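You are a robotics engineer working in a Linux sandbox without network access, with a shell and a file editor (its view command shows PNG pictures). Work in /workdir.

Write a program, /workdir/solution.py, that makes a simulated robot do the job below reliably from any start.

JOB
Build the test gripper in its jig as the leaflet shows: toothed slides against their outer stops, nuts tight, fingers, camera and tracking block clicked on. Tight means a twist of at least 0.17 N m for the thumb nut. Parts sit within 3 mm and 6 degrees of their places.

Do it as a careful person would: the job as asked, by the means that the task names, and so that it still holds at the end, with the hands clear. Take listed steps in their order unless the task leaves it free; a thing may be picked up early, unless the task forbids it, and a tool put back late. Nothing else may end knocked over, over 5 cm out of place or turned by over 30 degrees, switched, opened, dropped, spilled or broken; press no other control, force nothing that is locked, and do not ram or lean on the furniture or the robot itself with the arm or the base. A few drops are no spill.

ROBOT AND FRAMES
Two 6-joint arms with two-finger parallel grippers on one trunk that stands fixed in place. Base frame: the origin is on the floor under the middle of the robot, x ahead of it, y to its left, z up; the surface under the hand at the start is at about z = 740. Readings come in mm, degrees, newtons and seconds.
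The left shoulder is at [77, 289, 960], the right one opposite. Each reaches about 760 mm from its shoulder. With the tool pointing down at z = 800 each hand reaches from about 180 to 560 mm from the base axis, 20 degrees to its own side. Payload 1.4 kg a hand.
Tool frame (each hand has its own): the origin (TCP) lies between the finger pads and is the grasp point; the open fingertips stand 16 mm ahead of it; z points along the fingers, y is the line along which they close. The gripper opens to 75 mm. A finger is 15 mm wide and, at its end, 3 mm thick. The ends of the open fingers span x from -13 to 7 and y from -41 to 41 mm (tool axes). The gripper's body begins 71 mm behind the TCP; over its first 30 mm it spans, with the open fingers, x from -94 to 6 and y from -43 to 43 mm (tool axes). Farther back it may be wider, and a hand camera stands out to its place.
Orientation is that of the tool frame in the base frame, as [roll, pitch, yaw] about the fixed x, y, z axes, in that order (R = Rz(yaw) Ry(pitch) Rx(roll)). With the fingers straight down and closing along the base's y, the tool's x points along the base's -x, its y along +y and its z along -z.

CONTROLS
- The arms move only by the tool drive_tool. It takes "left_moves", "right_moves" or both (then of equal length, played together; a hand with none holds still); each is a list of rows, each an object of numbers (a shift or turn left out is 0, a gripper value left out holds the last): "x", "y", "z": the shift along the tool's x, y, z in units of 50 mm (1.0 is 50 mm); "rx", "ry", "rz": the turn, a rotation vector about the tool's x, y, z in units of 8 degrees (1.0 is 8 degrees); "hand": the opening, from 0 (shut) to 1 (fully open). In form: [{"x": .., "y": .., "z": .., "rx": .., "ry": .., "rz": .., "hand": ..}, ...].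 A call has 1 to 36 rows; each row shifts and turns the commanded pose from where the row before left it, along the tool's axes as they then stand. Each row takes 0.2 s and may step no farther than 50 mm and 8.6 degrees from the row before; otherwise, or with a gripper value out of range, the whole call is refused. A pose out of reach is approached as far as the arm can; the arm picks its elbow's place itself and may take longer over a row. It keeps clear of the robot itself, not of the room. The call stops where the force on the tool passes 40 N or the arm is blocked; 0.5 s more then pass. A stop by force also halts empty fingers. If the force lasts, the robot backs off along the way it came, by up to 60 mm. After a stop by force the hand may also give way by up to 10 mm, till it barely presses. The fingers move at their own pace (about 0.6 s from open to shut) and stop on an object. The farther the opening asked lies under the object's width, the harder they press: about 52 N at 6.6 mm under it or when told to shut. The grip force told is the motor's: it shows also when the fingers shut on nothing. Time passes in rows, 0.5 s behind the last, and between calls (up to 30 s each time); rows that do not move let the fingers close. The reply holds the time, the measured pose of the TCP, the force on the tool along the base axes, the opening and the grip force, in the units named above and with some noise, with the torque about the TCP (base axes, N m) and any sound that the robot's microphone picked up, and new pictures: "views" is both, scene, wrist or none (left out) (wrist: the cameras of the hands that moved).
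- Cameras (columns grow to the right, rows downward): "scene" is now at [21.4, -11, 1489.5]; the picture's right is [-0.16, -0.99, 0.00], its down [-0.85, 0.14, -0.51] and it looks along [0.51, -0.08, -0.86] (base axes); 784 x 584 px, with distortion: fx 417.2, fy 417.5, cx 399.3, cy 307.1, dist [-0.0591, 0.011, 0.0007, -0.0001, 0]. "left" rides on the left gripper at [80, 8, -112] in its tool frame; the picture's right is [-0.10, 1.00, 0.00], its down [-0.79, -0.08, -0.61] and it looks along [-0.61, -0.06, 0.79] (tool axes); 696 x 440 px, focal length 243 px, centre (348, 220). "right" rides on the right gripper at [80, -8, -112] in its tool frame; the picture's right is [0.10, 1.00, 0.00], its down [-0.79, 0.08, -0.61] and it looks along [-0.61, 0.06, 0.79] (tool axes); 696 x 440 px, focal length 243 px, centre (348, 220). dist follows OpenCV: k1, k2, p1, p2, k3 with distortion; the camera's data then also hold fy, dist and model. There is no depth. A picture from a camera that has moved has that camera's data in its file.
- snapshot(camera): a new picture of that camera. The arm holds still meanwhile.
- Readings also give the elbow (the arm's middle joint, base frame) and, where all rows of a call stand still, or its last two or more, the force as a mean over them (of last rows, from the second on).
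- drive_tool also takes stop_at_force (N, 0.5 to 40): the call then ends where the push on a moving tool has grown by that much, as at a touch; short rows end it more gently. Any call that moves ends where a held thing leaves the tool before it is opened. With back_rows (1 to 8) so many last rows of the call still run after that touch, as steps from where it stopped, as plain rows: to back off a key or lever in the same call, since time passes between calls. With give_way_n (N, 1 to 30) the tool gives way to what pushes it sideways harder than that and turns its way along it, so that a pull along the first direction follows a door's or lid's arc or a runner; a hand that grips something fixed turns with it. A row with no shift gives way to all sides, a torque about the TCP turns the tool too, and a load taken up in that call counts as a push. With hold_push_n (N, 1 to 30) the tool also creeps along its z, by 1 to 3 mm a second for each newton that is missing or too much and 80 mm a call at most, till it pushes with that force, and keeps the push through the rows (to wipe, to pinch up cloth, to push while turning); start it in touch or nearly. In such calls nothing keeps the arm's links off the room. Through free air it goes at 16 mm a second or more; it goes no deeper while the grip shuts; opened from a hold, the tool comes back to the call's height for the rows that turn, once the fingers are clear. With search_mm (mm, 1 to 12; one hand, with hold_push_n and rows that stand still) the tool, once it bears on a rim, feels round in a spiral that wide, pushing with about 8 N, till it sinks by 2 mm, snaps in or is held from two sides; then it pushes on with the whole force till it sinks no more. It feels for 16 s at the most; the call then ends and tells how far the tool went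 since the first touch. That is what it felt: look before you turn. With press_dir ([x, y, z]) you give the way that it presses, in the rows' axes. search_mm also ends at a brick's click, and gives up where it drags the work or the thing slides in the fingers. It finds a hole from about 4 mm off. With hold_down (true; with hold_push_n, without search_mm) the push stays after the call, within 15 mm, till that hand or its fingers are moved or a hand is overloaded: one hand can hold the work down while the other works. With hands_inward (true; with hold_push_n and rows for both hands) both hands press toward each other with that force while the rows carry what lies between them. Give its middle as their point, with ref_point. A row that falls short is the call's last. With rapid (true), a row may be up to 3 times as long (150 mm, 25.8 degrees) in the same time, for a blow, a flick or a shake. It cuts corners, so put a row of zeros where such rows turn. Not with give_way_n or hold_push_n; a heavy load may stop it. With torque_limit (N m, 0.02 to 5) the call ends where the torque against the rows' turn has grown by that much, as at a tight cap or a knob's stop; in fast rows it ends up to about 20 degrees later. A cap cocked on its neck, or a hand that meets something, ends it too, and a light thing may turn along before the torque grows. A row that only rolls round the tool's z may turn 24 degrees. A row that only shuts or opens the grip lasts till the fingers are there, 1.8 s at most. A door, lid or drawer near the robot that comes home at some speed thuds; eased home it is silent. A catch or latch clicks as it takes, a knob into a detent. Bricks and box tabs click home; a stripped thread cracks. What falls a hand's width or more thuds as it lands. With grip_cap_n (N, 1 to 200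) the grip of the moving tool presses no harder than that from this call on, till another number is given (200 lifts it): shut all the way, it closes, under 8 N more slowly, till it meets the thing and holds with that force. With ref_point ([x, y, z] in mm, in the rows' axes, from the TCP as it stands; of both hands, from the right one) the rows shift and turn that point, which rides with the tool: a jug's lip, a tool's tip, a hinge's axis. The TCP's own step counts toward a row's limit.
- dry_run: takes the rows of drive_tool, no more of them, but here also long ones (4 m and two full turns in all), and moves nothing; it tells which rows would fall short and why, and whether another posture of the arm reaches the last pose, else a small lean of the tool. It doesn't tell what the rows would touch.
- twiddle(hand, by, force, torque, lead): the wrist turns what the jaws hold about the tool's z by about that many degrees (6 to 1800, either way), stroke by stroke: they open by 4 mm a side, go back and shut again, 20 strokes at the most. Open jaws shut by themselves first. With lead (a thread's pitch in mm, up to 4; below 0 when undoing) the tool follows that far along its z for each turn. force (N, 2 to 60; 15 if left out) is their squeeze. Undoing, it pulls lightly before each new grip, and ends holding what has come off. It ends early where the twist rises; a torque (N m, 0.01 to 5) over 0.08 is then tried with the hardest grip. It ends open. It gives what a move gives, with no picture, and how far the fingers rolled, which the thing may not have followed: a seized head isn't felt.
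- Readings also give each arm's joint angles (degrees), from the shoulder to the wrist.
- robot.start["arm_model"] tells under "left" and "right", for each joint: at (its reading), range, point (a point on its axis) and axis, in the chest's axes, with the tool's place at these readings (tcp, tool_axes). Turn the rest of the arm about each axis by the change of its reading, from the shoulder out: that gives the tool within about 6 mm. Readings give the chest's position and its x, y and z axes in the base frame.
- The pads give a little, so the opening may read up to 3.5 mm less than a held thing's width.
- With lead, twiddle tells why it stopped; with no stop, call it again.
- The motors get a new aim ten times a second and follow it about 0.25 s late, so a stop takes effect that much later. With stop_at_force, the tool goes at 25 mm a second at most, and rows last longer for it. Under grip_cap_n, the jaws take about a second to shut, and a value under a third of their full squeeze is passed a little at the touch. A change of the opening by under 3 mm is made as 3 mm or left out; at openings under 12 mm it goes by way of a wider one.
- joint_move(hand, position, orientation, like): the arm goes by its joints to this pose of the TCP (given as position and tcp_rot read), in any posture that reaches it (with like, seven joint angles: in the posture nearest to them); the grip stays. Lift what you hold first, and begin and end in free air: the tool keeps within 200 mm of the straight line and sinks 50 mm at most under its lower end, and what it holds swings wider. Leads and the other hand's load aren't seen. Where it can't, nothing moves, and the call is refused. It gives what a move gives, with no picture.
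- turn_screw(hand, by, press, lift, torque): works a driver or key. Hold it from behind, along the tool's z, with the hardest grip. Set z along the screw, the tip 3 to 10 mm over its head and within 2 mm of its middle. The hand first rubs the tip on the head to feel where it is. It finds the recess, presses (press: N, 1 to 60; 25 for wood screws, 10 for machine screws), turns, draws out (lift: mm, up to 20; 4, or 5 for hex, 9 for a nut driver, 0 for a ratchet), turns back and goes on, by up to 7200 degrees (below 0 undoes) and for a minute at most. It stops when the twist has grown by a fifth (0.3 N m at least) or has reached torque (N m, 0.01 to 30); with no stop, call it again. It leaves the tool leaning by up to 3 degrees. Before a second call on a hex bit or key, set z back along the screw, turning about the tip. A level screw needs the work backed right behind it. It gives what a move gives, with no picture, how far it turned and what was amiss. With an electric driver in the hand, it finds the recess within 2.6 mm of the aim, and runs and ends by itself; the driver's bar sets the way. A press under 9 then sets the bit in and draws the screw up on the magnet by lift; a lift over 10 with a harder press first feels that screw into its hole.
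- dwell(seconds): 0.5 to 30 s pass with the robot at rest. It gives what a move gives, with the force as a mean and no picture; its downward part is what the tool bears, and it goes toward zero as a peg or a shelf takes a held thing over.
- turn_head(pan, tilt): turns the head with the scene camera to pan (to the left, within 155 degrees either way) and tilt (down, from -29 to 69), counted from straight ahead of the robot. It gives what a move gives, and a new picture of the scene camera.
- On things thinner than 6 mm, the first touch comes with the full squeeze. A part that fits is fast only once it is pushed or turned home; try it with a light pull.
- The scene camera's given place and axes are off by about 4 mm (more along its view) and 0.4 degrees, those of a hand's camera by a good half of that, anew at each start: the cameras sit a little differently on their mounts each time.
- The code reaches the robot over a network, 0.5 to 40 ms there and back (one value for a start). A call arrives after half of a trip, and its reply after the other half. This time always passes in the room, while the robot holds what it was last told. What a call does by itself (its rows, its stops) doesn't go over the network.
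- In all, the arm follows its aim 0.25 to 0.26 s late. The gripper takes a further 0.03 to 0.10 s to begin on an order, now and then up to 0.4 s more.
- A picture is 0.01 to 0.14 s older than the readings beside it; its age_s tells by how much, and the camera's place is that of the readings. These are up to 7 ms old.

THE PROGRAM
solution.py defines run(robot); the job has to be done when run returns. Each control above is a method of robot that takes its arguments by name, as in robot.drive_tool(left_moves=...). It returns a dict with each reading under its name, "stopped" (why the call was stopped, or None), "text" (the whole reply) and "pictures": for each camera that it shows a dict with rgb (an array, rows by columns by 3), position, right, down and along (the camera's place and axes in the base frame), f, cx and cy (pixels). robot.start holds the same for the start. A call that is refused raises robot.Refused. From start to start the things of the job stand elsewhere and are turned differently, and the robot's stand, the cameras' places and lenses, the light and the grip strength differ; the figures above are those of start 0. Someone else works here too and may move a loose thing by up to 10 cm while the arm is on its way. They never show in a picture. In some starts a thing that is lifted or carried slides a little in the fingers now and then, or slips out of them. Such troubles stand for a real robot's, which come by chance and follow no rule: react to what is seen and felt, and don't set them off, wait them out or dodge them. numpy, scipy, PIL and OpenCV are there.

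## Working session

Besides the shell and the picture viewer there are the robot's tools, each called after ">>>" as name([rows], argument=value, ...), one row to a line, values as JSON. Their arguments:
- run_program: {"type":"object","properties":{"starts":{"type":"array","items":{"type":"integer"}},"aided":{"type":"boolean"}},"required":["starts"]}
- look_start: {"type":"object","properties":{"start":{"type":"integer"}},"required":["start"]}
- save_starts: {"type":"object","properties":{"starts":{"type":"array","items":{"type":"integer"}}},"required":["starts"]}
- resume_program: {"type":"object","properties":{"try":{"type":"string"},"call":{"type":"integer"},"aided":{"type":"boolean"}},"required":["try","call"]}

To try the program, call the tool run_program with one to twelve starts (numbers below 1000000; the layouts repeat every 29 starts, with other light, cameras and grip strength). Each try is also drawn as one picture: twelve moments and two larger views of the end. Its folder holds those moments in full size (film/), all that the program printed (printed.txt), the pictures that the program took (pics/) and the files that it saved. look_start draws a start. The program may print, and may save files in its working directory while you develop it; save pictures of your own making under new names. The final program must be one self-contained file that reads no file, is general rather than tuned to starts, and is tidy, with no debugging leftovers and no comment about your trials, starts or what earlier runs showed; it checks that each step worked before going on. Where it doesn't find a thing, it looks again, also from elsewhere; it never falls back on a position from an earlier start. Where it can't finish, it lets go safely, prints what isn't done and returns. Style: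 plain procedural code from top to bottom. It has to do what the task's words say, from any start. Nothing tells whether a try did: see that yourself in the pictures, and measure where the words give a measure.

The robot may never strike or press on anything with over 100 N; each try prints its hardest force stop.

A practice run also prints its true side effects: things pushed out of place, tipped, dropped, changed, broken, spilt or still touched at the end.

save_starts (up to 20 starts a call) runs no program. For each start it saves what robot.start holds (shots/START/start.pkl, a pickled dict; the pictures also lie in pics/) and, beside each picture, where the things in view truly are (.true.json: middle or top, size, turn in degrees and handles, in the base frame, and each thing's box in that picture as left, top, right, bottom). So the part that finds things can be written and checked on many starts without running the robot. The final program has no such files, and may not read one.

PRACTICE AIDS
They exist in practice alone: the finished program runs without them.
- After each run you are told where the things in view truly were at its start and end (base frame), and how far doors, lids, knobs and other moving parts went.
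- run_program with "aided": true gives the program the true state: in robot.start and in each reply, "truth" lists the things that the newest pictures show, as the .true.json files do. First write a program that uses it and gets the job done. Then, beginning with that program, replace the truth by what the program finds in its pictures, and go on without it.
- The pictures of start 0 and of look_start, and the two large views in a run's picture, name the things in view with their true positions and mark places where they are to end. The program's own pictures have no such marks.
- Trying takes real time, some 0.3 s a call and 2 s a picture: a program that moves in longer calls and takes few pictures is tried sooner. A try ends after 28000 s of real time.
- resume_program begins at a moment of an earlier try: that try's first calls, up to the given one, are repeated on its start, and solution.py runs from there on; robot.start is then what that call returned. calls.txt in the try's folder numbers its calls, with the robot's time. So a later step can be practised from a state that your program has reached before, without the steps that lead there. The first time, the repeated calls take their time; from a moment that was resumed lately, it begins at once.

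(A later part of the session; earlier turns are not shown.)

```bash
cd /workdir && cat src/kin0.py src/x1.py src/e3.py src/e4.py w/k1.py w/load.py w/tools.py w/mfit.py
```

```text
import numpy as np, pickle, time, os, sys
from scipy.spatial.transform import Rotation as Rot
def rpy(a): return Rot.from_euler('xyz',a,degrees=True).as_matrix()
def Rx(d):
    c,s=np.cos(np.radians(d)),np.sin(np.radians(d)); return np.array([[1,0,0],[0,c,-s],[0,s,c]])
def Ry(d):
    c,s=np.cos(np.radians(d)),np.sin(np.radians(d)); return np.array([[c,0,s],[0,1,0],[-s,0,c]])
def Rz(d):
    c,s=np.cos(np.radians(d)),np.sin(np.radians(d)); return np.array([[c,-s,0],[s,c,0],[0,0,1]])
def mk(R,p):
    T=np.eye(4); T[:3,:3]=R; T[:3,3]=p; return T
DOWN=np.diag([-1.,1,-1])
SG={'right':1,'left':-1}
LO=np.array([-148,-88,2,-88,2,-118.]); HI=np.array([173,118,175,88,178,118.])
TCP=np.array([44,0,166.3])
def fk(h,q):
    s=SG[h]; A=Rz(s*q[0])
    p=np.array([60,-300*s,960.])+A@(np.array([20,0,0])+Ry(q[1])@[0,0,264]+Ry(q[1]+q[2])@[-60,0,245]+Ry(q[1]+q[2]+q[3])@[0,0,74])
    R=A@Ry(q[1]+q[2]+q[3])@Rx(s*(q[4]-90))@Rz(s*q[5])
    return mk(R,p+R@TCP)
def ik(h,T):
    s=SG[h]; R=T[:3,:3]
    W=T[:3,3]-R@TCP-[60,-300*s,960]
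    az=np.degrees(np.arctan2(W[1],W[0])); M=Rz(-az)@R
    pitch=np.degrees(np.arctan2(M[0,2],M[2,2]))%360
    yaw=np.degrees(np.arcsin(np.clip(-M[1,2],-1,1)))
    roll=np.degrees(np.arctan2(M[1,0],M[1,1]))
    r=np.hypot(W[0],W[1])-20-74*np.sin(np.radians(pitch)); z=W[2]-74*np.cos(np.radians(pitch))
    d=np.hypot(r,z); c=(d*d-264**2-252.24**2)/(2*264*252.24)
    if abs(c)>1: return None
    e=np.arccos(c)
    q1=np.degrees(np.arctan2(r,z)-np.arctan2(252.24*np.sin(e),264+252.24*c)); q2=np.degrees(e)+13.76
    return np.array([s*az,q1,q2,pitch-q1-q2,90+s*yaw,s*roll])
def margin(h,T):
    q=ik(h,T)
    if q is None: return -99
    return min((q-LO).min(),(HI-q).min(),q[2]-25)
def q6(r,h): return np.delete(np.array(r[h+'_joint angles']),2)
def pose(r,h): return mk(rpy(r[h+'_tcp_rot']),r[h+'_position'])
S={}; LOG=[]
OUT=open('out.txt','w')
def say(*a): print(*a,file=OUT,flush=True)
def inv(T):
    o=np.eye(4); o[:3,:3]=T[:3,:3].T; o[:3,3]=-T[:3,:3].T@T[:3,3]; return o
def rv(R): return Rot.from_matrix(R[:3,:3]).as_rotvec(degrees=True)
def init(robot):
    S['robot']=robot; S['r']=robot.start
    for h in SG: S[h]=pose(robot.start,h)
def row(A,B):
    D=inv(A)@B; w=rv(D)/8; d=D[:3,3]/50
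    return dict(x=float(d[0]),y=float(d[1]),z=float(d[2]),rx=float(w[0]),ry=float(w[1]),rz=float(w[2]))
def line(A,B,step=35,ang=7):
    w=rv(inv(A)@B); n=max(1,int(np.ceil(max(np.linalg.norm(B[:3,3]-A[:3,3])/step,np.linalg.norm(w)/ang))))
    return [mk(A[:3,:3]@Rot.from_rotvec(w*i/n,degrees=True).as_matrix(),A[:3,3]+(B[:3,3]-A[:3,3])*i/n) for i in range(1,n+1)]
def jline(h,A,B):
    qa,qb=ik(h,A),ik(h,B)
    for n in range(1,200):
        P=[fk(h,qa+(qb-qa)*i/n) for i in range(n+1)]
        if all(np.linalg.norm(a[:3,3]-b[:3,3])<40 and np.linalg.norm(rv(inv(a)@b))<7.5 for a,b in zip(P,P[1:])): return P[1:]
def move(h,T,hand=None,step=35,joint=False,verbose=True,**kw):
    A=S[h]; P=line(A,T,step)
    if joint or min(margin(h,p) for p in P)<1: P=jline(h,A,T)
    rows=[row(a,b) for a,b in zip([A]+P,P)]
    if hand is not None: rows[0]['hand']=hand
    for i in range(0,len(rows),36):
        r=S['robot'].drive_tool(**{h+'_moves':rows[i:i+36]},**kw)
    S[h]=T; S['r']=r; M=pose(r,h)
    if np.linalg.norm(M[:3,3]-T[:3,3])>14 or np.linalg.norm(rv(M[:3,:3]@T[:3,:3].T))>4:
        say('REBASE',ik(h,T).round(),r['text']); S[h]=M
    if verbose: say(h,'t',r['time'],'cmd',T[:3,3].round(1),'err',(M[:3,3]-T[:3,3]).round(1),rv(M[:3,:3]@T[:3,:3].T).round(1),'F',r[h+'_ft_force'],'dq',(ik(h,M)-ik(h,T)).round(2),r['stopped'])
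    return r
def snap(c,**info):
    r=S['robot'].snapshot(camera=c); e=dict(cam=c,pic=r['pictures'][c],read={k:v for k,v in S['r'].items() if k not in('pictures','truth')},truth=r.get('truth'),cmd={h:S[h] for h in SG},**info); LOG.append(e); return e
def dump(): pickle.dump(LOG,open('log.pkl','wb'))
CAMP={'left':np.array([80.,8,-112]),'right':np.array([80.,-8,-112])}
HULL=np.array([[x,y,16] for x in(-13,7) for y in(-41,41)]+[[x,y,z] for x in(-94,6) for y in(-50,50) for z in(-71,-100)]+[[x,y,z] for x in(60,108) for y in(-30,30) for z in(-95,-150)]+[[-44,0,-200]],float)
def view(h,t,az,el,dist,zmin,obst=()):
    """tool pose whose camera sees t along azimuth az, from elevation el"""
    d=Rz(az)@Ry(el)@[1,0,0]; best=None
    for ax in(20,14,27):
      for ay in(0,-15,15,-30,30):
        l=Ry(-ax)@Rx(ay)@[0,0,1]
        R0=Rot.align_vectors([d],[l])[0].as_matrix()
        for roll in range(0,360,15):
            R=Rot.from_rotvec(d*roll,degrees=True).as_matrix()@R0
            T=mk(R,np.array(t)-d*dist-R@CAMP[h]); m=margin(h,T)
            if m<5: continue
            H=HULL@R.T+T[:3,3]
            if H[:,2].min()<zmin or H[:,0].max()>700+0.39*(H[H[:,0].argmax(),2]-740): continue
            if any(((np.hypot(H[:,0]-o[0],H[:,1]-o[1])<o[2])&(H[:,2]<o[3])).any() for o in obst): continue
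            c=abs(ax-18)*.5+abs(ay)*.3-min(m,20)+np.abs(ik(h,T)-ik(h,S[h])).max()*.05
            if best is None or c<best[0]: best=(c,T)
    return None if best is None else best[1]
def hop(h,T,up=50):
    A=S[h]; 
    for B in(A,T):
        U=B.copy(); U[2,3]+=up
        if margin(h,U)>1: move(h,U,verbose=False)
    return move(h,T)
def home(h): move(h,mk(DOWN,[280,-430*SG[h],980]))
def run(robot):
    init(robot)
    home('left')
    obst=[(495,30,130,825),(547,480,80,825),(469,337,60,805),(565,-164,60,795)]
    h='right'
    move(h,mk(Ry(-20)@DOWN,[400,-150,950]))
    T0=mk(Rz(20)@Ry(-30)@DOWN,[495,10,840])
    move(h,T0)
    for i in range(5):
        r=robot.dwell(seconds=.5 if i<3 else 3); say('dwell',r['time'],r[h+'_position'],r[h+'_tcp_rot'],r[h+'_ft_force'])
    for ax in range(3):
        for k in [1,2,3,4,5,6,7,8,7,6,5,4,3,2,1,0,-1,-2,-3,-4,-2,0]:
            T=T0.copy(); T[ax,3]+=k*1.0
            move(h,T); snap(h,tg='step',ax=ax,k=k)
    hop(h,mk(Ry(-20)@DOWN,[400,-150,900]))
    tg=dict(slide2=(389,-154,753),tip2=(436,-248,749),finger1=(656,-189,748),finger2=(603,-277,751),camera=(495,-158,752),rack=(565,-230,748),nut1=(297,-32,748),slide1=(308,-115,753))
    for n,t in tg.items():
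        a0=np.degrees(np.arctan2(t[1]+300,t[0]-60))
        for az,el,dist in((-90,45,110),(-45,30,110),(0,20,110),(0,45,110),(0,70,130),(45,30,110),(90,45,110)):
          for dd in(0,15,30,45,60):
            T=view(h,t,a0+az,el,dist+dd,765,obst+[(x[0],x[1],35,780) for x in tg.values()])
            if T is not None: break
          if T is None: say('no',n,az,el); continue
          hop(h,T); move(h,T,verbose=False); snap(h,tg=n,az=a0+az,el=el)
    dump()
def run(robot):
    init(robot)
    home('left'); home('right')
    for pan,tilt in((0,25),(-35,25),(35,25)):
        r=robot.turn_head(pan=pan,tilt=tilt); LOG.append(dict(cam='scene',pic=r['pictures']['scene'],tg='wall'))
    robot.turn_head(pan=0,tilt=59)
    # left camera reads the sign
    T=view('left',(900,60,1100),0,0,420,900)
    if T is not None: move('left',T); snap('left',tg='sign'); home('left')
    # gripper views
    c=np.array([400,-120,960.])
    for hand in(1.,0.):
      for pitch,roll in((20,0),(20,90),(20,-90),(20,45),(20,-45),(70,0),(70,90)):
        R=Rz(25)@Ry(-pitch)@DOWN@Rz(roll); T=mk(R,c-R@[-20,0,-35])
        if margin('right',T)<2: say('skip',pitch,roll); continue
        move('right',T,hand=hand)
        if hand==1. and pitch==20 and roll==0:
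            V=view('left',c,-65,10,235,800); say(V); move('left',V)
        robot.dwell(seconds=.8); S['r']=robot.dwell(seconds=.5)
        snap('left',tg='hand'); snap('right',tg='own')
    home('left')
    h='right'
    KP=np.array([80,80,80,10,10,10.])
    for pitch in(10,35):
        R=Rz(0)@Ry(-pitch)@DOWN
        P=np.array([430,-380,0.])
        move(h,mk(R,P+[0,0,850]),hand=0.); move(h,mk(R,P+[0,0,772]))
        for z in list(range(768,744,-2))+list(range(742,700,-4))+[710,720,730,740,750,760,770]:
            T=mk(R,P+[0,0,z]); rows=[row(S[h],T)]
            r=robot.drive_tool(right_moves=rows); S[h]=T; S['r']=r
            M=pose(r,h); say(pitch,z,'pos',M[:3,3].round(1),'dq',(ik(h,T)-ik(h,M)).round(2),'F',r[h+'_ft_force'],r[h+'_wrist_torque'],r['stopped'])
            snap(h,tg='press',pitch=pitch,z=z)
            if r['stopped']: say(r['text']); S[h]=M; break
        move(h,mk(R,P+[0,0,850]))
    dump()
from mfit import *
import kin0
from scipy.optimize import least_squares
P,V=pickle.load(open('V3.pkl','rb'))
A=shift(495,30,740)@rz(-90)
MOUNT={'right':from_twist([80,-8,-112,-30.58,-27.69,81.1]),'left':from_twist([80,8,-112,-28.46,-31.34,91.77])}
def chain(h,q):
    s=kin0.SG[h]; F=[]; T=shift(60,-300*s,960)@rz(s*q[0]); F.append((T,s*T[:3,2]))
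    T=T@shift(20,0,0)@ry(q[1]); F.append((T,T[:3,1]))
    T=T@shift(0,0,264)@ry(q[2]); F.append((T,T[:3,1]))
    T=T@shift(-60,0,245)@ry(q[3]); F.append((T,T[:3,1]))
    T=T@shift(0,0,74)@rx(s*(q[4]-90)); F.append((T,s*T[:3,0]))
    T=T@rz(s*q[5]); F.append((T,s*T[:3,2]))
    return F,T@shift(44,0,166.3)
def grav(h,q):
    F,T=chain(h,q)
    M=[(1,1.47,[0,0,132]),(2,.98,[-54,0,121]),(3,.47,[0,0,55]),(4,.4,[0,0,35]),(5,.7,[3,0,75])]
    return np.array([sum(m*9.81e-3*np.cross(apply(F[k][0],c)-F[j][0][:3,3],[0,0,-1])@F[j][1] for k,m,c in M if k>=j) for j in range(6)])
if __name__=='__main__':
 for h in('right','left'):
  W=[v for v in V if v['e']['cam']==h]
  for v in W:
    r=v['e']['read']; M=kin0.pose(r,h); v['q']=kin0.ik(h,M); v['mount']=MOUNT[h]; v['g']=grav(h,v['q'])
    v['lag']=kin0.ik(h,v['e']['cmd'][h])-v['q']
    w,U=np.linalg.eigh(np.linalg.inv(np.linalg.inv(v['H'])*4+np.diag([.1,.1,.1,.05,.05,.05])**2)); v['L']=(U*np.sqrt(w)).T
  print(h,len(W),to_twist(W[0]['mount']),to_twist(W[-1]['mount']))
  for name,use in(('offs+mount',[0,1]),('+sag',[0,1,2]),('+gsign',[0,1,2,3]),('+lag',[0,1,2,3,4]),('+base',[0,1,2,3,4,5]),('+scale',[0,1,2,3,4,5,6])):
    def res(x,raw=False):
      X=np.zeros((7,6)); X[use]=x.reshape(-1,6); out=[]
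      for v in W:
        q=v['q']+X[0]+X[2]*v['g']+X[3]*np.tanh(v['g']/.03)+X[4]*np.tanh(v['lag']/.15)+X[6]*(v['q']-[0,45,70,30,90,0])/100
        B=shift(60,-300*kin0.SG[h],960)
        C=B@from_twist(X[5])@inverse(B)@chain(h,q)[1]@v['mount']@from_twist(X[1])
        d=to_twist(inverse(v['T'])@inverse(C)@A)
        out.append(d if raw else v['L']@d)
      if raw: return np.array(out)
      sg=np.array([[3]*6,[2,2,2,.3,.3,.3],[.3,.3,.5,2,2,2],[1]*6,[1]*6,[3,3,3,.5,.5,.5],[1]*6])
      return np.r_[np.concatenate(out),(X/sg).ravel()]
    s=least_squares(res,np.zeros(6*len(use)),loss='soft_l1'); d=res(s.x,True)
    print(name,round(s.cost),'rms',d.std(0)); 
    if name in('+sag','+base','+scale'): print(s.x.reshape(-1,6))
import sys,pickle,time,glob
for _f in sorted(glob.glob('/workdir/src/[a-z]_*.py')): exec(compile(open(_f).read(),_f,'exec'),globals())
np.set_printoptions(suppress=True,precision=2,linewidth=170)
import sys; sys.path.insert(0,'/workdir/src')
from kin0 import *
import cv2
np.set_printoptions(suppress=True,precision=2,linewidth=170)
def camT(p): return mk(np.c_[p['right'],p['down'],p['along']],p['position'])
def proj(p,X):
    T=camT(p); c=(np.atleast_2d(X)-T[:3,3])@T[:3,:3]
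    return c[:,:2]/c[:,2:]*p['f']+[p['cx'],p['cy']]
def virt(p,t,half=45,px=400,gain=1.5):
    """virtual upright camera aimed at t"""
    T=camT(p); d=np.array(t,float)-T[:3,3]; D=np.linalg.norm(d); d/=D
    r=np.cross(d,[0,0,1.]); r/=np.linalg.norm(r); dn=np.cross(d,r)
    w,hh=(px,px) if np.isscalar(px) else px
    f=w/2*D/half; Kv=np.array([[f,0,w/2],[0,f,hh/2],[0,0,1]]); K=np.array([[p['f'],0,p['cx']],[0,p['f'],p['cy']],[0,0,1]])
    H=K@T[:3,:3].T@np.c_[r,dn,d]@np.linalg.inv(Kv)
    im=cv2.warpPerspective(p['rgb'],H,(w,hh),flags=cv2.INTER_CUBIC|cv2.WARP_INVERSE_MAP)
    return (255*np.clip(im/255*gain,0,1)**.8).astype('uint8')
def grid(ims,n,name,labels=None):
    ims=[i.copy() for i in ims]
    if labels is not None:
        for i,l in zip(ims,labels): cv2.putText(i,str(l),(4,16),0,.55,(255,0,255),2)
    while len(ims)%n: ims.append(ims[0]*0)
    cv2.imwrite('/workdir/w/'+name+'.png',np.vstack([np.hstack(ims[i:i+n]) for i in range(0,len(ims),n)])[:,:,::-1])
TG=dict(jig=(495,30,770),card=(565,-164,762),slide1=(308,-115,753),slide2=(389,-154,753),tip1=(327,-257,749),tip2=(436,-248,749),finger1=(656,-189,748),nut1=(297,-32,748),finger2=(603,-277,751),camera=(495,-158,752),rack=(565,-230,748),servo=(469,337,766),deck=(630,305,752),pinion=(438,280,749),cover=(636,80,748),block=(439,457,752))
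def show(L,names,half,name,n=5,px=330,gain=1.7):
    J=[]
    for t in names:
        K=[(i,e) for i,e in enumerate(L) if e.get('tg')==t]
        J+=[K[int(round(k))] for k in np.linspace(0,len(K)-1,n)]
    grid([virt(e['pic'],TG[e['tg']],half[e['tg']],px,gain) for i,e in J],n,name,[(i,int(e['az']),e['el']) for i,e in J])
def rect(p,c,yaw,z,half,s=5,gain=1.5,gridmm=10):
    w,h=int(half[0]*2*s),int(half[1]*2*s)
    T=camT(p); R=Rz(yaw); K=np.array([[p['f'],0,p['cx']],[0,p['f'],p['cy']],[0,0,1]])
    o=np.array([c[0],c[1],z])+R@[-half[0],half[1],0]
    H=K@T[:3,:3].T@np.c_[R[:,0]/s,-R[:,1]/s,o-T[:3,3]]
    im=cv2.warpPerspective(p['rgb'],H,(w,h),flags=cv2.INTER_CUBIC|cv2.WARP_INVERSE_MAP)
    im=(255*np.clip(im/255*gain,0,1)**.8).astype('uint8')
    if gridmm:
      for x in range(-200,201,gridmm):
        for y in range(-200,201,gridmm):
            cv2.circle(im,(int((x+half[0])*s),int((half[1]-y)*s)),2 if (x%50==0 and y%50==0) else 1,(255,0,0),-1)
    return im
import sys,pickle
ns={}
for f in('a_geom','b_shapes','d_edges'): exec(open(f'/workdir/src/{f}.py').read(),globals())
np.set_printoptions(suppress=True,precision=2,linewidth=170)
import tools
def refine(view,body,T,blockers=(),spans=(6,4,3,2,2,1.5,1.5),sig=(8,8,8,4,4,4)):
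    """T: body in camera; prior about the camera"""
    T0=T.copy()
    for s in spans:
        H,g,m,n=edge_evidence(view,body,T,[(b,T@B) for b,B in blockers],s)
        T=T@from_twist(np.linalg.solve(H+np.diag(1/np.array(sig,float)**2),g))
    return T,m,n,H
def coarse(view,body,T,rng=7,step=.7):
    a=np.arange(-rng,rng+.01,step); G=np.array(list(itertools.product(a,a,np.arange(-6,6.1,2))))
    d=unit(apply(T,body['centre'])); u=unit(np.cross(d,[0,1,0])); v=np.cross(d,u)
    C=np.tile(np.eye(4),(len(G),1,1)); C[:,:3,:3]=Rotation.from_rotvec(G@np.array([u,v,d]),degrees=True).as_matrix()
    s=edge_scores(view,body,T,[],C,3)
    return [C[i]@T for i in np.argsort(-s)[:40:5]]
def draw(view,items,half,px=500,gain=1.7,centre=None):
    """items: (body,T in camera,blockers)"""
    body,T,_=items[0]; c=apply(T,body['centre'] if centre is None else centre); D=length(c); d=c/D
    up=view['told'][2,:3]; r=unit(np.cross(d,up)); dn=np.cross(d,r); w,h=(px,px) if np.isscalar(px) else px
    f=w/2*D/half; Kv=np.array([[f,0,w/2],[0,f,h/2],[0,0,1]]); K=np.array([[view['f'],0,view['centre'][0]],[0,view['f'],view['centre'][1]],[0,0,1]])
    Hm=K@np.c_[r,dn,d]@np.linalg.inv(Kv)
    im=cv2.warpPerspective(view['rgb'],Hm,(w,h),flags=cv2.INTER_CUBIC|cv2.WARP_INVERSE_MAP)
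    im=(255*np.clip(im/255*gain,0,1)**.8).astype('uint8')
    for body,T,bl in items:
        p,t,o,ol=visible_edges(view,body,T,bl)
        q=apply(T,p)@np.c_[r,dn,d]; q=q[:,:2]/q[:,2:]*f+[w/2,h/2]
        for (x,y),k in zip(q,ol): cv2.circle(im,(int(x*16),int(y*16)),14,(255,0,0) if k else (0,255,0),-1,cv2.LINE_AA,4)
    return im
def bundle(build,P,free,views,spans=(3,2.5,2,2,1.5,1.5),psig=3.):
    """views: list of dict(view,T); P: dict of params"""
    for s in spans:
        pieces=build(P); body=shape(pieces)
        # parameter derivatives of the edge rows, by nearest row
        from scipy.spatial import cKDTree
        D=[]
        e=body['edges']
        for k in free:
            Q=dict(P); Q[k]+=1e-4; e2=shape(build(Q))['edges']
            if len(e2)!=len(e): e2=e2[cKDTree(e2).query(e)[1]]
            d=(e2-e)/1e-4; d[np.abs(d).max(1)>30]=0; D.append(d)
        D=np.array(D); n=len(free); N=n+6*len(views); H=np.zeros((N,N)); g=np.zeros(N); tree=None
        for i,v in enumerate(views):
            view,T=v['view'],v['T']
            b2=dict(body); idx=[]
            p,t,o,ol=visible_edges(view,body,T,v.get('bl',()))
            if len(p)<5: continue
            mid=unit(e[:,6:9]+e[:,9:12])
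            # index of rows
            eye=inverse(T)[:3,3]; sight=unit(eye-e[:,:3]-e[:,12:13]*mid); ac=unit(np.cross(e[:,3:6],sight)); ac*=np.where(dot(ac,mid)<0,-1,1)[:,None]
            oo=(dot(e[:,6:9],sight)>0)!=(dot(e[:,9:12],sight)>0); nn=np.where(oo[:,None],ac,mid)
            idx=cKDTree(e[:,:3]+e[:,12:13]*nn).query(p)[1]
            px,nr=edge_directions(view,T,p,t,o); off,dis=find_edges(view,px,nr,s)
            w=dis*np.where(ol,1,.5)/(1+(off/(.4*s))**2)**2/.7**2
            r=edge_rates(view,T,p,nr); J=np.zeros((len(p),N)); J[:,n+6*i:n+6*i+6]=r
            if n: J[:,:n]=np.einsum('kij,ij->ik',D[:,idx,:3]+D[:,idx,12:13]*nn[idx],r[:,:3])
            H+=J.T@(J*w[:,None]); g+=J.T@(w*off); v['fit']=(dis*np.exp(-(off/1.1)**2)).sum()/len(p)
        H+=np.diag(np.r_[np.full(n,1/psig**2),np.tile([.1,.1,.1,.3,.3,.3],len(views))])
        x=np.linalg.solve(H,g)
        for k,d in zip(free,x): P[k]+=d
        for i,v in enumerate(views): v['T']=v['T']@from_twist(x[n+6*i:n+6*i+6])
    sd=np.sqrt(np.diag(np.linalg.inv(H)))[:n]
    print(' '.join(f'{k}={P[k]:.2f}({e:.2f})' for k,e in zip(free,sd)),'fit',np.round([v.get('fit',0) for v in views],2))
    return P
```

View /workdir/start0/pics/000_scene.png

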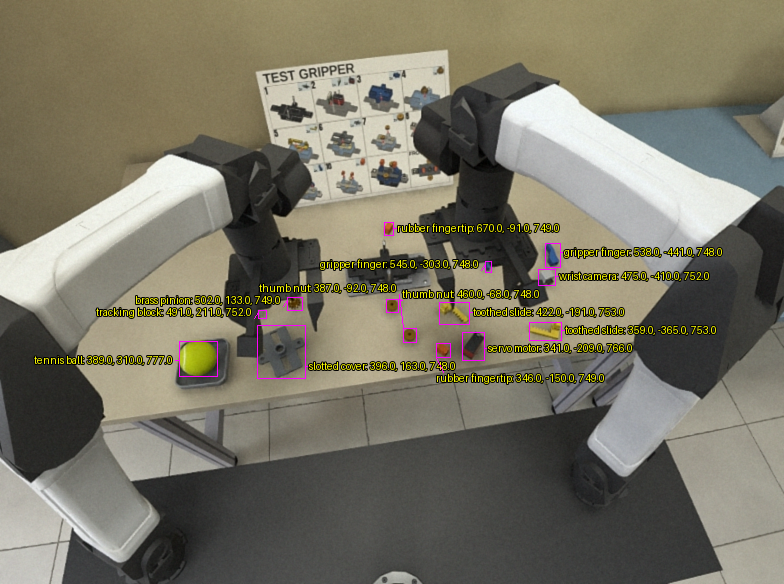

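```bash
cd /workdir && ls w/ runs/ shots/0 shots/0/pics && cat shots/0/pics/*scene.true.json | head -c 5000
```

```text
runs/:
003_start1
004_start1
005_start1
006_start1
007_start1
008_start1
009_start1
010_start0
010_start1
010_start10
010_start11
010_start2
010_start3
010_start4
010_start5
010_start6
010_start7
010_start8
010_start9

shots/0:
pics
start.pkl

shots/0/pics:
000_left.json
000_left.png
000_left.true.json
000_right.json
000_right.png
000_right.true.json
000_scene.json
000_scene.png
000_scene.true.json

w/:
C1.pkl
S1.pkl
V3.pkl
a.png
b.png
g1.py
g2.py
g3.py
g4.py
h1.py
h2.py
h3.py
k1.py
k2.py
k3.py
k4.py
k5.py
l1.py
l2.py
load.py
mfit.py
ov0.png
ov1.png
ov2.png
ov3.png
ov4.png
p1.py
p2.py
p3.py
p4.py
p5.py
s1.py
tools.py
{"time_s": 0.0, "things": [{"name": "servo motor", "centre": [341.0, -209.0, 766.0], "size": [40.0, 22.0, 53.0], "yaw": 135.0, "tilt": 0, "foot_top_z": [740.0, 793.0], "box": [462, 332, 484, 360]}, {"name": "driver card", "centre": [615.0, -264.0, 762.0], "size": [8.0, 40.0, 35.0], "yaw": -90.0, "tilt": 3, "foot_top_z": [745.0, 780.0]}, {"name": "guide deck", "centre": [688.0, 214.0, 752.0], "size": [100.0, 96.0, 25.0], "yaw": -138.0, "tilt": 0, "foot_top_z": [740.0, 765.0]}, {"name": "brass pinion", "centre": [502.0, 133.0, 749.0], "size": [28.0, 28.0, 19.0], "yaw": -148.0, "tilt": 0, "foot_top_z": [740.0, 759.0], "box": [287, 297, 302, 310]}, {"name": "toothed slide", "centre": [422.0, -191.0, 753.0], "size": [58.0, 28.0, 26.0], "yaw": 32.0, "tilt": 0, "foot_top_z": [740.0, 766.0], "box": [439, 302, 469, 324]}, {"name": "toothed slide", "centre": [359.0, -365.0, 753.0], "size": [58.0, 28.0, 26.0], "yaw": -116.0, "tilt": 0, "foot_top_z": [740.0, 766.0], "box": [529, 322, 561, 340]}, {"name": "slotted cover", "centre": [396.0, 163.0, 748.0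], "size": [100.0, 96.0, 16.0], "yaw": 18.0, "tilt": 0, "foot_top_z": [740.0, 756.0], "box": [257, 325, 305, 378]}, {"name": "rubber fingertip", "centre": [346.0, -150.0, 749.0], "size": [14.0, 22.0, 19.0], "yaw": -43.0, "tilt": 0, "foot_top_z": [740.0, 759.0], "box": [436, 343, 450, 357]}, {"name": "rubber fingertip", "centre": [670.0, -91.0, 749.0], "size": [14.0, 22.0, 19.0], "yaw": -125.0, "tilt": 0, "foot_top_z": [740.0, 759.0], "box": [384, 222, 393, 235]}, {"name": "thumb nut", "centre": [460.0, -68.0, 748.0], "size": [25.0, 25.0, 16.0], "yaw": -145.0, "tilt": 0, "foot_top_z": [740.0, 756.0], "box": [386, 299, 398, 312]}, {"name": "gripper finger", "centre": [545.0, -303.0, 748.0], "size": [22.0, 16.0, 54.0], "yaw": -102.0, "tilt": 90, "foot_top_z": [740.0, 756.0], "box": [485, 261, 491, 272]}, {"name": "thumb nut", "centre": [387.0, -92.0, 748.0], "size": [25.0, 25.0, 16.0], "yaw": 98.0, "tilt": 0, "foot_top_z": [740.0, 756.0], "box": [403, 328, 416, 342]}, {"name": "gripper finger", "centre": [538.0, -441.0, 748.0], "size": [22.0, 16.0, 54.0], "yaw": 98.0, "tilt": 90, "foot_top_z": [740.0, 756.0], "box": [545, 243, 560, 267]}, {"name": "wrist camera", "centre": [475.0, -410.0, 752.0], "size": [24.0, 24.0, 30.0], "yaw": 175.0, "tilt": 90, "foot_top_z": [740.0, 764.0], "box": [538, 269, 555, 285]}, {"name": "tracking block", "centre": [491.0, 211.0, 752.0], "size": [24.0, 24.0, 24.0], "yaw": 39.0, "tilt": 0, "foot_top_z": [740.0, 764.0], "box": [258, 310, 266, 318]}, {"name": "tennis ball", "centre": [389.0, 310.0, 777.0], "size": [66.0, 66.0, 66.0], "yaw": -92.0, "tilt": 0, "foot_top_z": [744.0, 810.0], "box": [179, 341, 217, 376]}]}
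```

```bash
cd /workdir && ls runs/003_start1 runs/003_start1/pics runs/004_start1/pics runs/005_start1/pics | head -80; python3 - <<'E'
import pickle,cv2,numpy as np
ims=[]
for k in range(0,4):
    d=pickle.load(open(f'runs/010_start{k}/scene.pkl','rb'))
    print(type(d), d.keys() if isinstance(d,dict) else len(d))
    break
E
```

```text
runs/003_start1:
pics

runs/003_start1/pics:
000_left.json
000_left.png
000_right.json
000_right.png
000_scene.json
000_scene.png

runs/004_start1/pics:
000_left.json
000_left.png
000_right.json
000_right.png
000_scene.json
000_scene.png
002_scene.json
002_scene.png
005_right.json
005_right.png
008_right.json
008_right.png
010_right.json
010_right.png
013_right.json
013_right.png
015_right.json
015_right.png
018_right.json
018_right.png
024_left.json
024_left.png
026_left.json
026_left.png
028_left.json
028_left.png
032_left.json
032_left.png
034_left.json
034_left.png
036_left.json
036_left.png

runs/005_start1/pics:
000_left.json
000_left.png
000_right.json
000_right.png
000_scene.json
000_scene.png
002_scene.json
002_scene.png
005_right.json
005_right.png
008_right.json
008_right.png
010_right.json
010_right.png
012_right.json
012_right.png
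014_right.json
014_right.png
017_right.json
017_right.png
019_right.json
019_right.png
021_right.json
021_right.png
023_right.json
023_right.png
027_right.json
027_right.png
029_right.json
029_right.png
032_right.json
032_right.png
034_right.json
034_right.png
<class 'dict'> dict_keys(['pic', 'truth', 'read'])
```

```bash
cd /workdir && cat src/e5.py; python3 - <<'E'
import pickle
d=pickle.load(open('shots/0/start.pkl','rb'))
for k,v in d.items():
    if k=='pictures':
        for c,p in v.items(): print(c,{a:(b if a!='rgb' else b.shape) for a,b in p.items()})
    else: print(k,repr(v)[:900])
E
```

```text
def run(robot):
    init(robot)
    for h in SG: move(h,mk(Rz(-35*SG[h])@DOWN,[250,-480*SG[h],1000]))
    r=robot.turn_head(pan=0,tilt=57)
    pickle.dump(dict(pic=r['pictures']['scene'],truth=r.get('truth'),read={k:v for k,v in r.items() if k not in('pictures','truth')}),open('scene.pkl','wb'))
stopped None
text 'time: 0.0\nleft_position: [317.3, 101.2, 972.8]\nleft_tcp_rot: [-179.5, 0.0, 179.7]\nleft_ft_force: [0.0, 0.5, -0.4]\nleft_wrist_torque: [0.01, -0.02, -0.04]\nleft_grip_width: 75.0\nleft_grasp_force: 0.0\nleft_joint angles: [33.2, 19.4, 0.0, 83.5, 76.9, 89.6, 33.0]\nleft_elbow: [149.9, 241.0, 1209.1]\nright_position: [294.6, -159.1, 1022.8]\nright_tcp_rot: [179.5, 0.2, 179.8]\nright_ft_force: [-0.7, 0.2, 0.0]\nright_wrist_torque: [-0.01, -0.02, 0.02]\nright_grip_width: 75.0\nright_grasp_force: 0.0\nright_joint angles: [26.6, 9.1, 0.0, 85.0, 85.5, 89.6, 26.8]\nright_elbow: [114.9, -272.0, 1221.0]\nchest position: [0.2, 0.1, 960.3]\nchest axes: [[1.0, -0.0004, 0.0], [0.0004, 1.0, 0.0], [0.0, 0.0, 1.0]]\nhead pan, tilt: [-9.2, 59.1]'
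time 0.0
left_position [317.3, 101.2, 972.8]
left_tcp_rot [-179.5, 0.0, 179.7]
left_ft_force [0.0, 0.5, -0.4]
left_wrist_torque [0.01, -0.02, -0.04]
left_grip_width 75.0
left_grasp_force 0.0
left_joint angles [33.2, 19.4, 0.0, 83.5, 76.9, 89.6, 33.0]
left_elbow [149.9, 241.0, 1209.1]
right_position [294.6, -159.1, 1022.8]
right_tcp_rot [179.5, 0.2, 179.8]
right_ft_force [-0.7, 0.2, 0.0]
right_wrist_torque [-0.01, -0.02, 0.02]
right_grip_width 75.0
right_grasp_force 0.0
right_joint angles [26.6, 9.1, 0.0, 85.0, 85.5, 89.6, 26.8]
right_elbow [114.9, -272.0, 1221.0]
chest position [0.2, 0.1, 960.3]
chest axes [[1.0, -0.0004, 0.0], [0.0004, 1.0, 0.0], [0.0, 0.0, 1.0]]
head pan, tilt [-9.2, 59.1]
scene {'position': array([  21.4,  -11. , 1489.5]), 'right': array([-0.1606, -0.987 ,  0.    ]), 'down': array([-0.8472,  0.1378, -0.5131]), 'along': array([ 0.5065, -0.0824, -0.8583]), 'f': 417.2, 'cx': 399.3, 'cy': 307.1, 'fy': 417.5, 'dist': array([-0.0591,  0.011 ,  0.0007, -0.0001,  0.    ]), 'model': 'radial', 'age_s': 0.049, 'rgb': (584, 784, 3)}
right {'position': array([ 213.3, -167. , 1134.5]), 'right': array([-0.0934,  0.9956,  0.008 ]), 'down': array([0.7857, 0.0687, 0.6148]), 'along': array([ 0.6116,  0.0638, -0.7886]), 'f': 243.3, 'cx': 348.0, 'cy': 220.0, 'age_s': 0.042, 'rgb': (440, 696, 3)}
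left {'position': array([ 237.8,  109.4, 1085. ]), 'right': array([ 0.1029,  0.9946, -0.0097]), 'down': array([ 0.787 , -0.0754,  0.6123]), 'along': array([ 0.6083, -0.0707, -0.7906]), 'f': 243.3, 'cx': 348.0, 'cy': 220.0, 'age_s': 0.048, 'rgb': (440, 696, 3)}
arm_model {'left': {'at': [33.24, 19.36, 0.0, 83.47, 76.85, 89.59, 32.99], 'range': [[-148.0, 173.0], [-88.0, 118.0], [0.0, 0.0], [2.0, 175.0], [-88.0, 88.0], [2.0, 178.0], [-118.0, 118.0]], 'point': [[60.0, 300.0, -40.9], [76.7, 289.0, 0.0], [76.7, 289.0, 0.0], [149.9, 241.0, 249.1], [360.8, 102.8, 253.2], [394.2, 80.9, 179.4], [361.2, 102.3, 143.9]], 'axis': [[0.0, 0.0, -1.0], [0.5482, 0.8363, 0.0], [0.0, 0.0, 0.0], [0.5482, 0.8363, 0.0], [0.5482, 0.8363, 0.0], [0.8363, -0.5482, 0.0055], [-0.0007, 0.009, 1.0]], 'slides': [False, False, False, False, False, False, False], 'tcp': [317.3, 101.3, 12.8], 'tool_axes': [[-1.0, 0.0044, -0.0007], [0.0044, 1.0, -0.009], [0.0007, -0.009, -1.0]]}, 'right': {'at': [26.62, 9.08, 0.0, 84.99, 85.48, 89.64, 26.83], 'range': [[-148.0, 173.0], [-88.0, 118.0], [0.0, 0.0], [2.0, 175.0], [-88.0, 88.0], [2.0, 178.0], [-118.0, 118.0]], 'point': [[60.0, -300.0, -40.9], 
```

```bash
cd /workdir && python3 - <<'E'
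import pickle,cv2,numpy as np
ims=[]
for k in range(0,4):
    d=pickle.load(open(f'runs/010_start{k}/scene.pkl','rb'))
    ims.append(d['pic']['rgb'][40:480])
cv2.imwrite('w/a.png',np.vstack([np.hstack(ims[:2]),np.hstack(ims[2:])])[:,:,::-1])
import glob,json
for f in sorted(glob.glob('runs/005_start1/pics/*right.json')):
    j=json.load(open(f)); print(f,j.get('position'),j.get('along'))
E
```

```text
runs/005_start1/pics/000_right.json [209.2, -426.1, 1082.0] [0.6051, 0.0471, -0.7947]
runs/005_start1/pics/005_right.json [366.6, -98.3, 1024.9] [0.4404, 0.4352, -0.7853]
runs/005_start1/pics/008_right.json [358.7, -72.5, 1022.3] [0.6069, 0.0516, -0.7931]
runs/005_start1/pics/010_right.json [300.6, -73.0, 978.7] [0.8851, 0.0533, -0.4623]
runs/005_start1/pics/012_right.json [367.4, -49.4, 1024.1] [0.511, -0.3452, -0.7872]
runs/005_start1/pics/014_right.json [323.4, -11.1, 978.3] [0.7107, -0.5298, -0.4628]
runs/005_start1/pics/017_right.json [384.6, -38.3, 1020.7] [0.2611, -0.5532, -0.7911]
runs/005_start1/pics/019_right.json [364.6, 17.5, 981.2] [0.354, -0.8089, -0.4695]
runs/005_start1/pics/021_right.json [386.4, 1.0, 998.1] [0.1252, -0.7831, -0.6092]
runs/005_start1/pics/023_right.json [386.9, -0.4, 997.4] [0.1221, -0.7841, -0.6085]
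runs/005_start1/pics/027_right.json [388.7, -240.2, 1002.0] [0.2665, -0.7421, -0.615]
runs/005_start1/pics/029_right.json [369.9, -260.9, 1007.3] [0.6492, -0.2728, -0.7099]
runs/005_start1/pics/032_right.json [315.7, -258.1, 946.1] [0.9248, -0.2499, -0.2869]
runs/005_start1/pics/034_right.json [375.4, -287.8, 1014.2] [0.4321, 0.2763, -0.8585]
runs/005_start1/pics/038_right.json [180.4, -84.1, 952.3] [0.455, -0.6229, -0.6364]
runs/005_start1/pics/040_right.json [170.0, -109.7, 957.5] [0.6423, -0.0473, -0.765]
runs/005_start1/pics/042_right.json [140.1, -118.6, 934.3] [0.8033, 0.0189, -0.5954]
runs/005_start1/pics/045_right.json [185.3, -131.0, 963.5] [0.2292, 0.3839, -0.8944]
runs/005_start1/pics/048_right.json [236.8, -150.8, 972.1] [0.3503, -0.7002, -0.6222]
runs/005_start1/pics/051_right.json [219.3, -172.8, 975.6] [0.6565, -0.1855, -0.7311]
runs/005_start1/pics/053_right.json [190.2, -176.6, 950.8] [0.8231, -0.1505, -0.5476]
runs/005_start1/pics/055_right.json [231.2, -199.5, 982.4] [0.3556, 0.3313, -0.8739]
runs/005_start1/pics/059_right.json [143.9, -182.5, 984.0] [0.3607, -0.6936, -0.6235]
runs/005_start1/pics/061_right.json [124.5, -205.5, 988.6] [0.6492, -0.1822, -0.7385]
runs/005_start1/pics/064_right.json [96.0, -209.2, 963.7] [0.8222, -0.1412, -0.5513]
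runs/005_start1/pics/066_right.json [114.4, -231.9, 985.4] [0.5756, 0.2366, -0.7828]
runs/005_start1/pics/070_right.json [227.8, -235.6, 1003.8] [0.213, -0.7569, -0.6178]
runs/005_start1/pics/072_right.json [206.2, -251.2, 1004.8] [0.6769, -0.3644, -0.6395]
runs/005_start1/pics/074_right.json [162.7, -239.7, 940.2] [0.8987, -0.401, -0.1777]
runs/005_start1/pics/077_right.json [208.8, -279.2, 1010.6] [0.5832, 0.2225, -0.7813]
runs/005_start1/pics/080_right.json [440.1, -301.6, 1051.0] [0.2477, -0.7509, -0.6122]
runs/005_start1/pics/083_right.json [420.9, -319.0, 1052.8] [0.6898, -0.3375, -0.6405]
runs/005_start1/pics/085_right.json [374.6, -308.9, 984.2] [0.915, -0.3603, -0.1814]
runs/005_start1/pics/087_right.json [421.5, -345.8, 1059.2] [0.5664, 0.2402, -0.7884]
runs/005_start1/pics/091_right.json [217.1, 5.7, 952.5] [0.5824, -0.5345, -0.6124]
runs/005_start1/pics/093_right.json [210.0, -19.4, 954.1] [0.6848, 0.0495, -0.727]
runs/005_start1/pics/096_right.json [183.4, -34.3, 927.7] [0.8278, 0.1427, -0.5426]
runs/005_start1/pics/098_right.json [230.7, -40.1, 962.4] [0.2227, 0.4231, -0.8783]
runs/005_start1/pics/102_right.json [353.2, -346.1, 1048.0] [0.1601, -0.7682, -0.6198]
runs/005_start1/pics/104_right.json [329.1, -360.2, 1047.9] [0.6599, -0.4166, -0.6254]
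runs/005_start1/pics/106_right.json [288.2, -343.9, 981.7] [0.8643, -0.4762, -0.1615]
runs/005_start1/pics/109_right.json [327.8, -388.3, 1054.1] [0.6175, 0.179, -0.7659]
runs/005_start1/pics/112_right.json [323.5, -194.3, 1009.1] [0.318, -0.722, -0.6145]
runs/005_start1/pics/115_right.json [304.5, -212.8, 1011.1] [0.7066, -0.2629, -0.657]
runs/005_start1/pics/117_right.json [254.8, -210.7, 946.8] [0.9463, -0.2454, -0.2105]
runs/005_start1/pics/119_right.json [304.8, -232.3, 1053.5] [0.5057, 0.2952, -0.8106]
```

View /workdir/w/a.png

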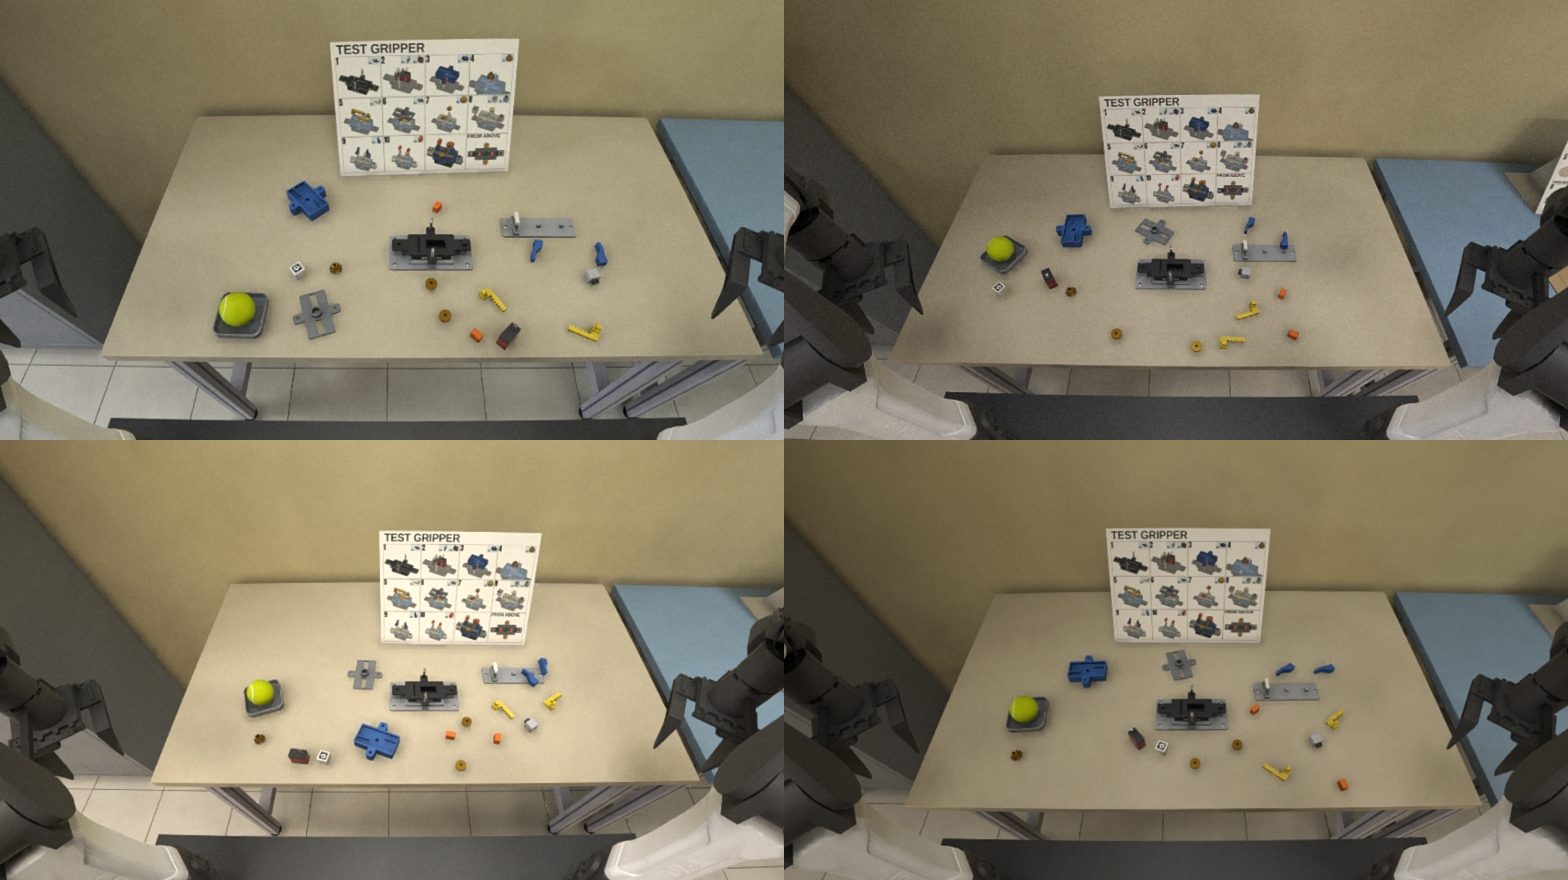

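```bash
cd /workdir && python3 - <<'E'
import cv2,glob,json,numpy as np
fs=sorted(glob.glob('runs/004_start1/pics/*[tf].png'))
fs=[f for f in fs if '000' not in f]
ims=[cv2.resize(cv2.imread(f),(348,220)) for f in fs]
for i,f in zip(ims,fs): cv2.putText(i,f.split('/')[-1],(4,16),0,.5,(255,0,255),1)
while len(ims)%4: ims.append(ims[0]*0)
cv2.imwrite('w/a.png',np.vstack([np.hstack(ims[i:i+4]) for i in range(0,len(ims),4)]))
E
```

```text
(no output)
```

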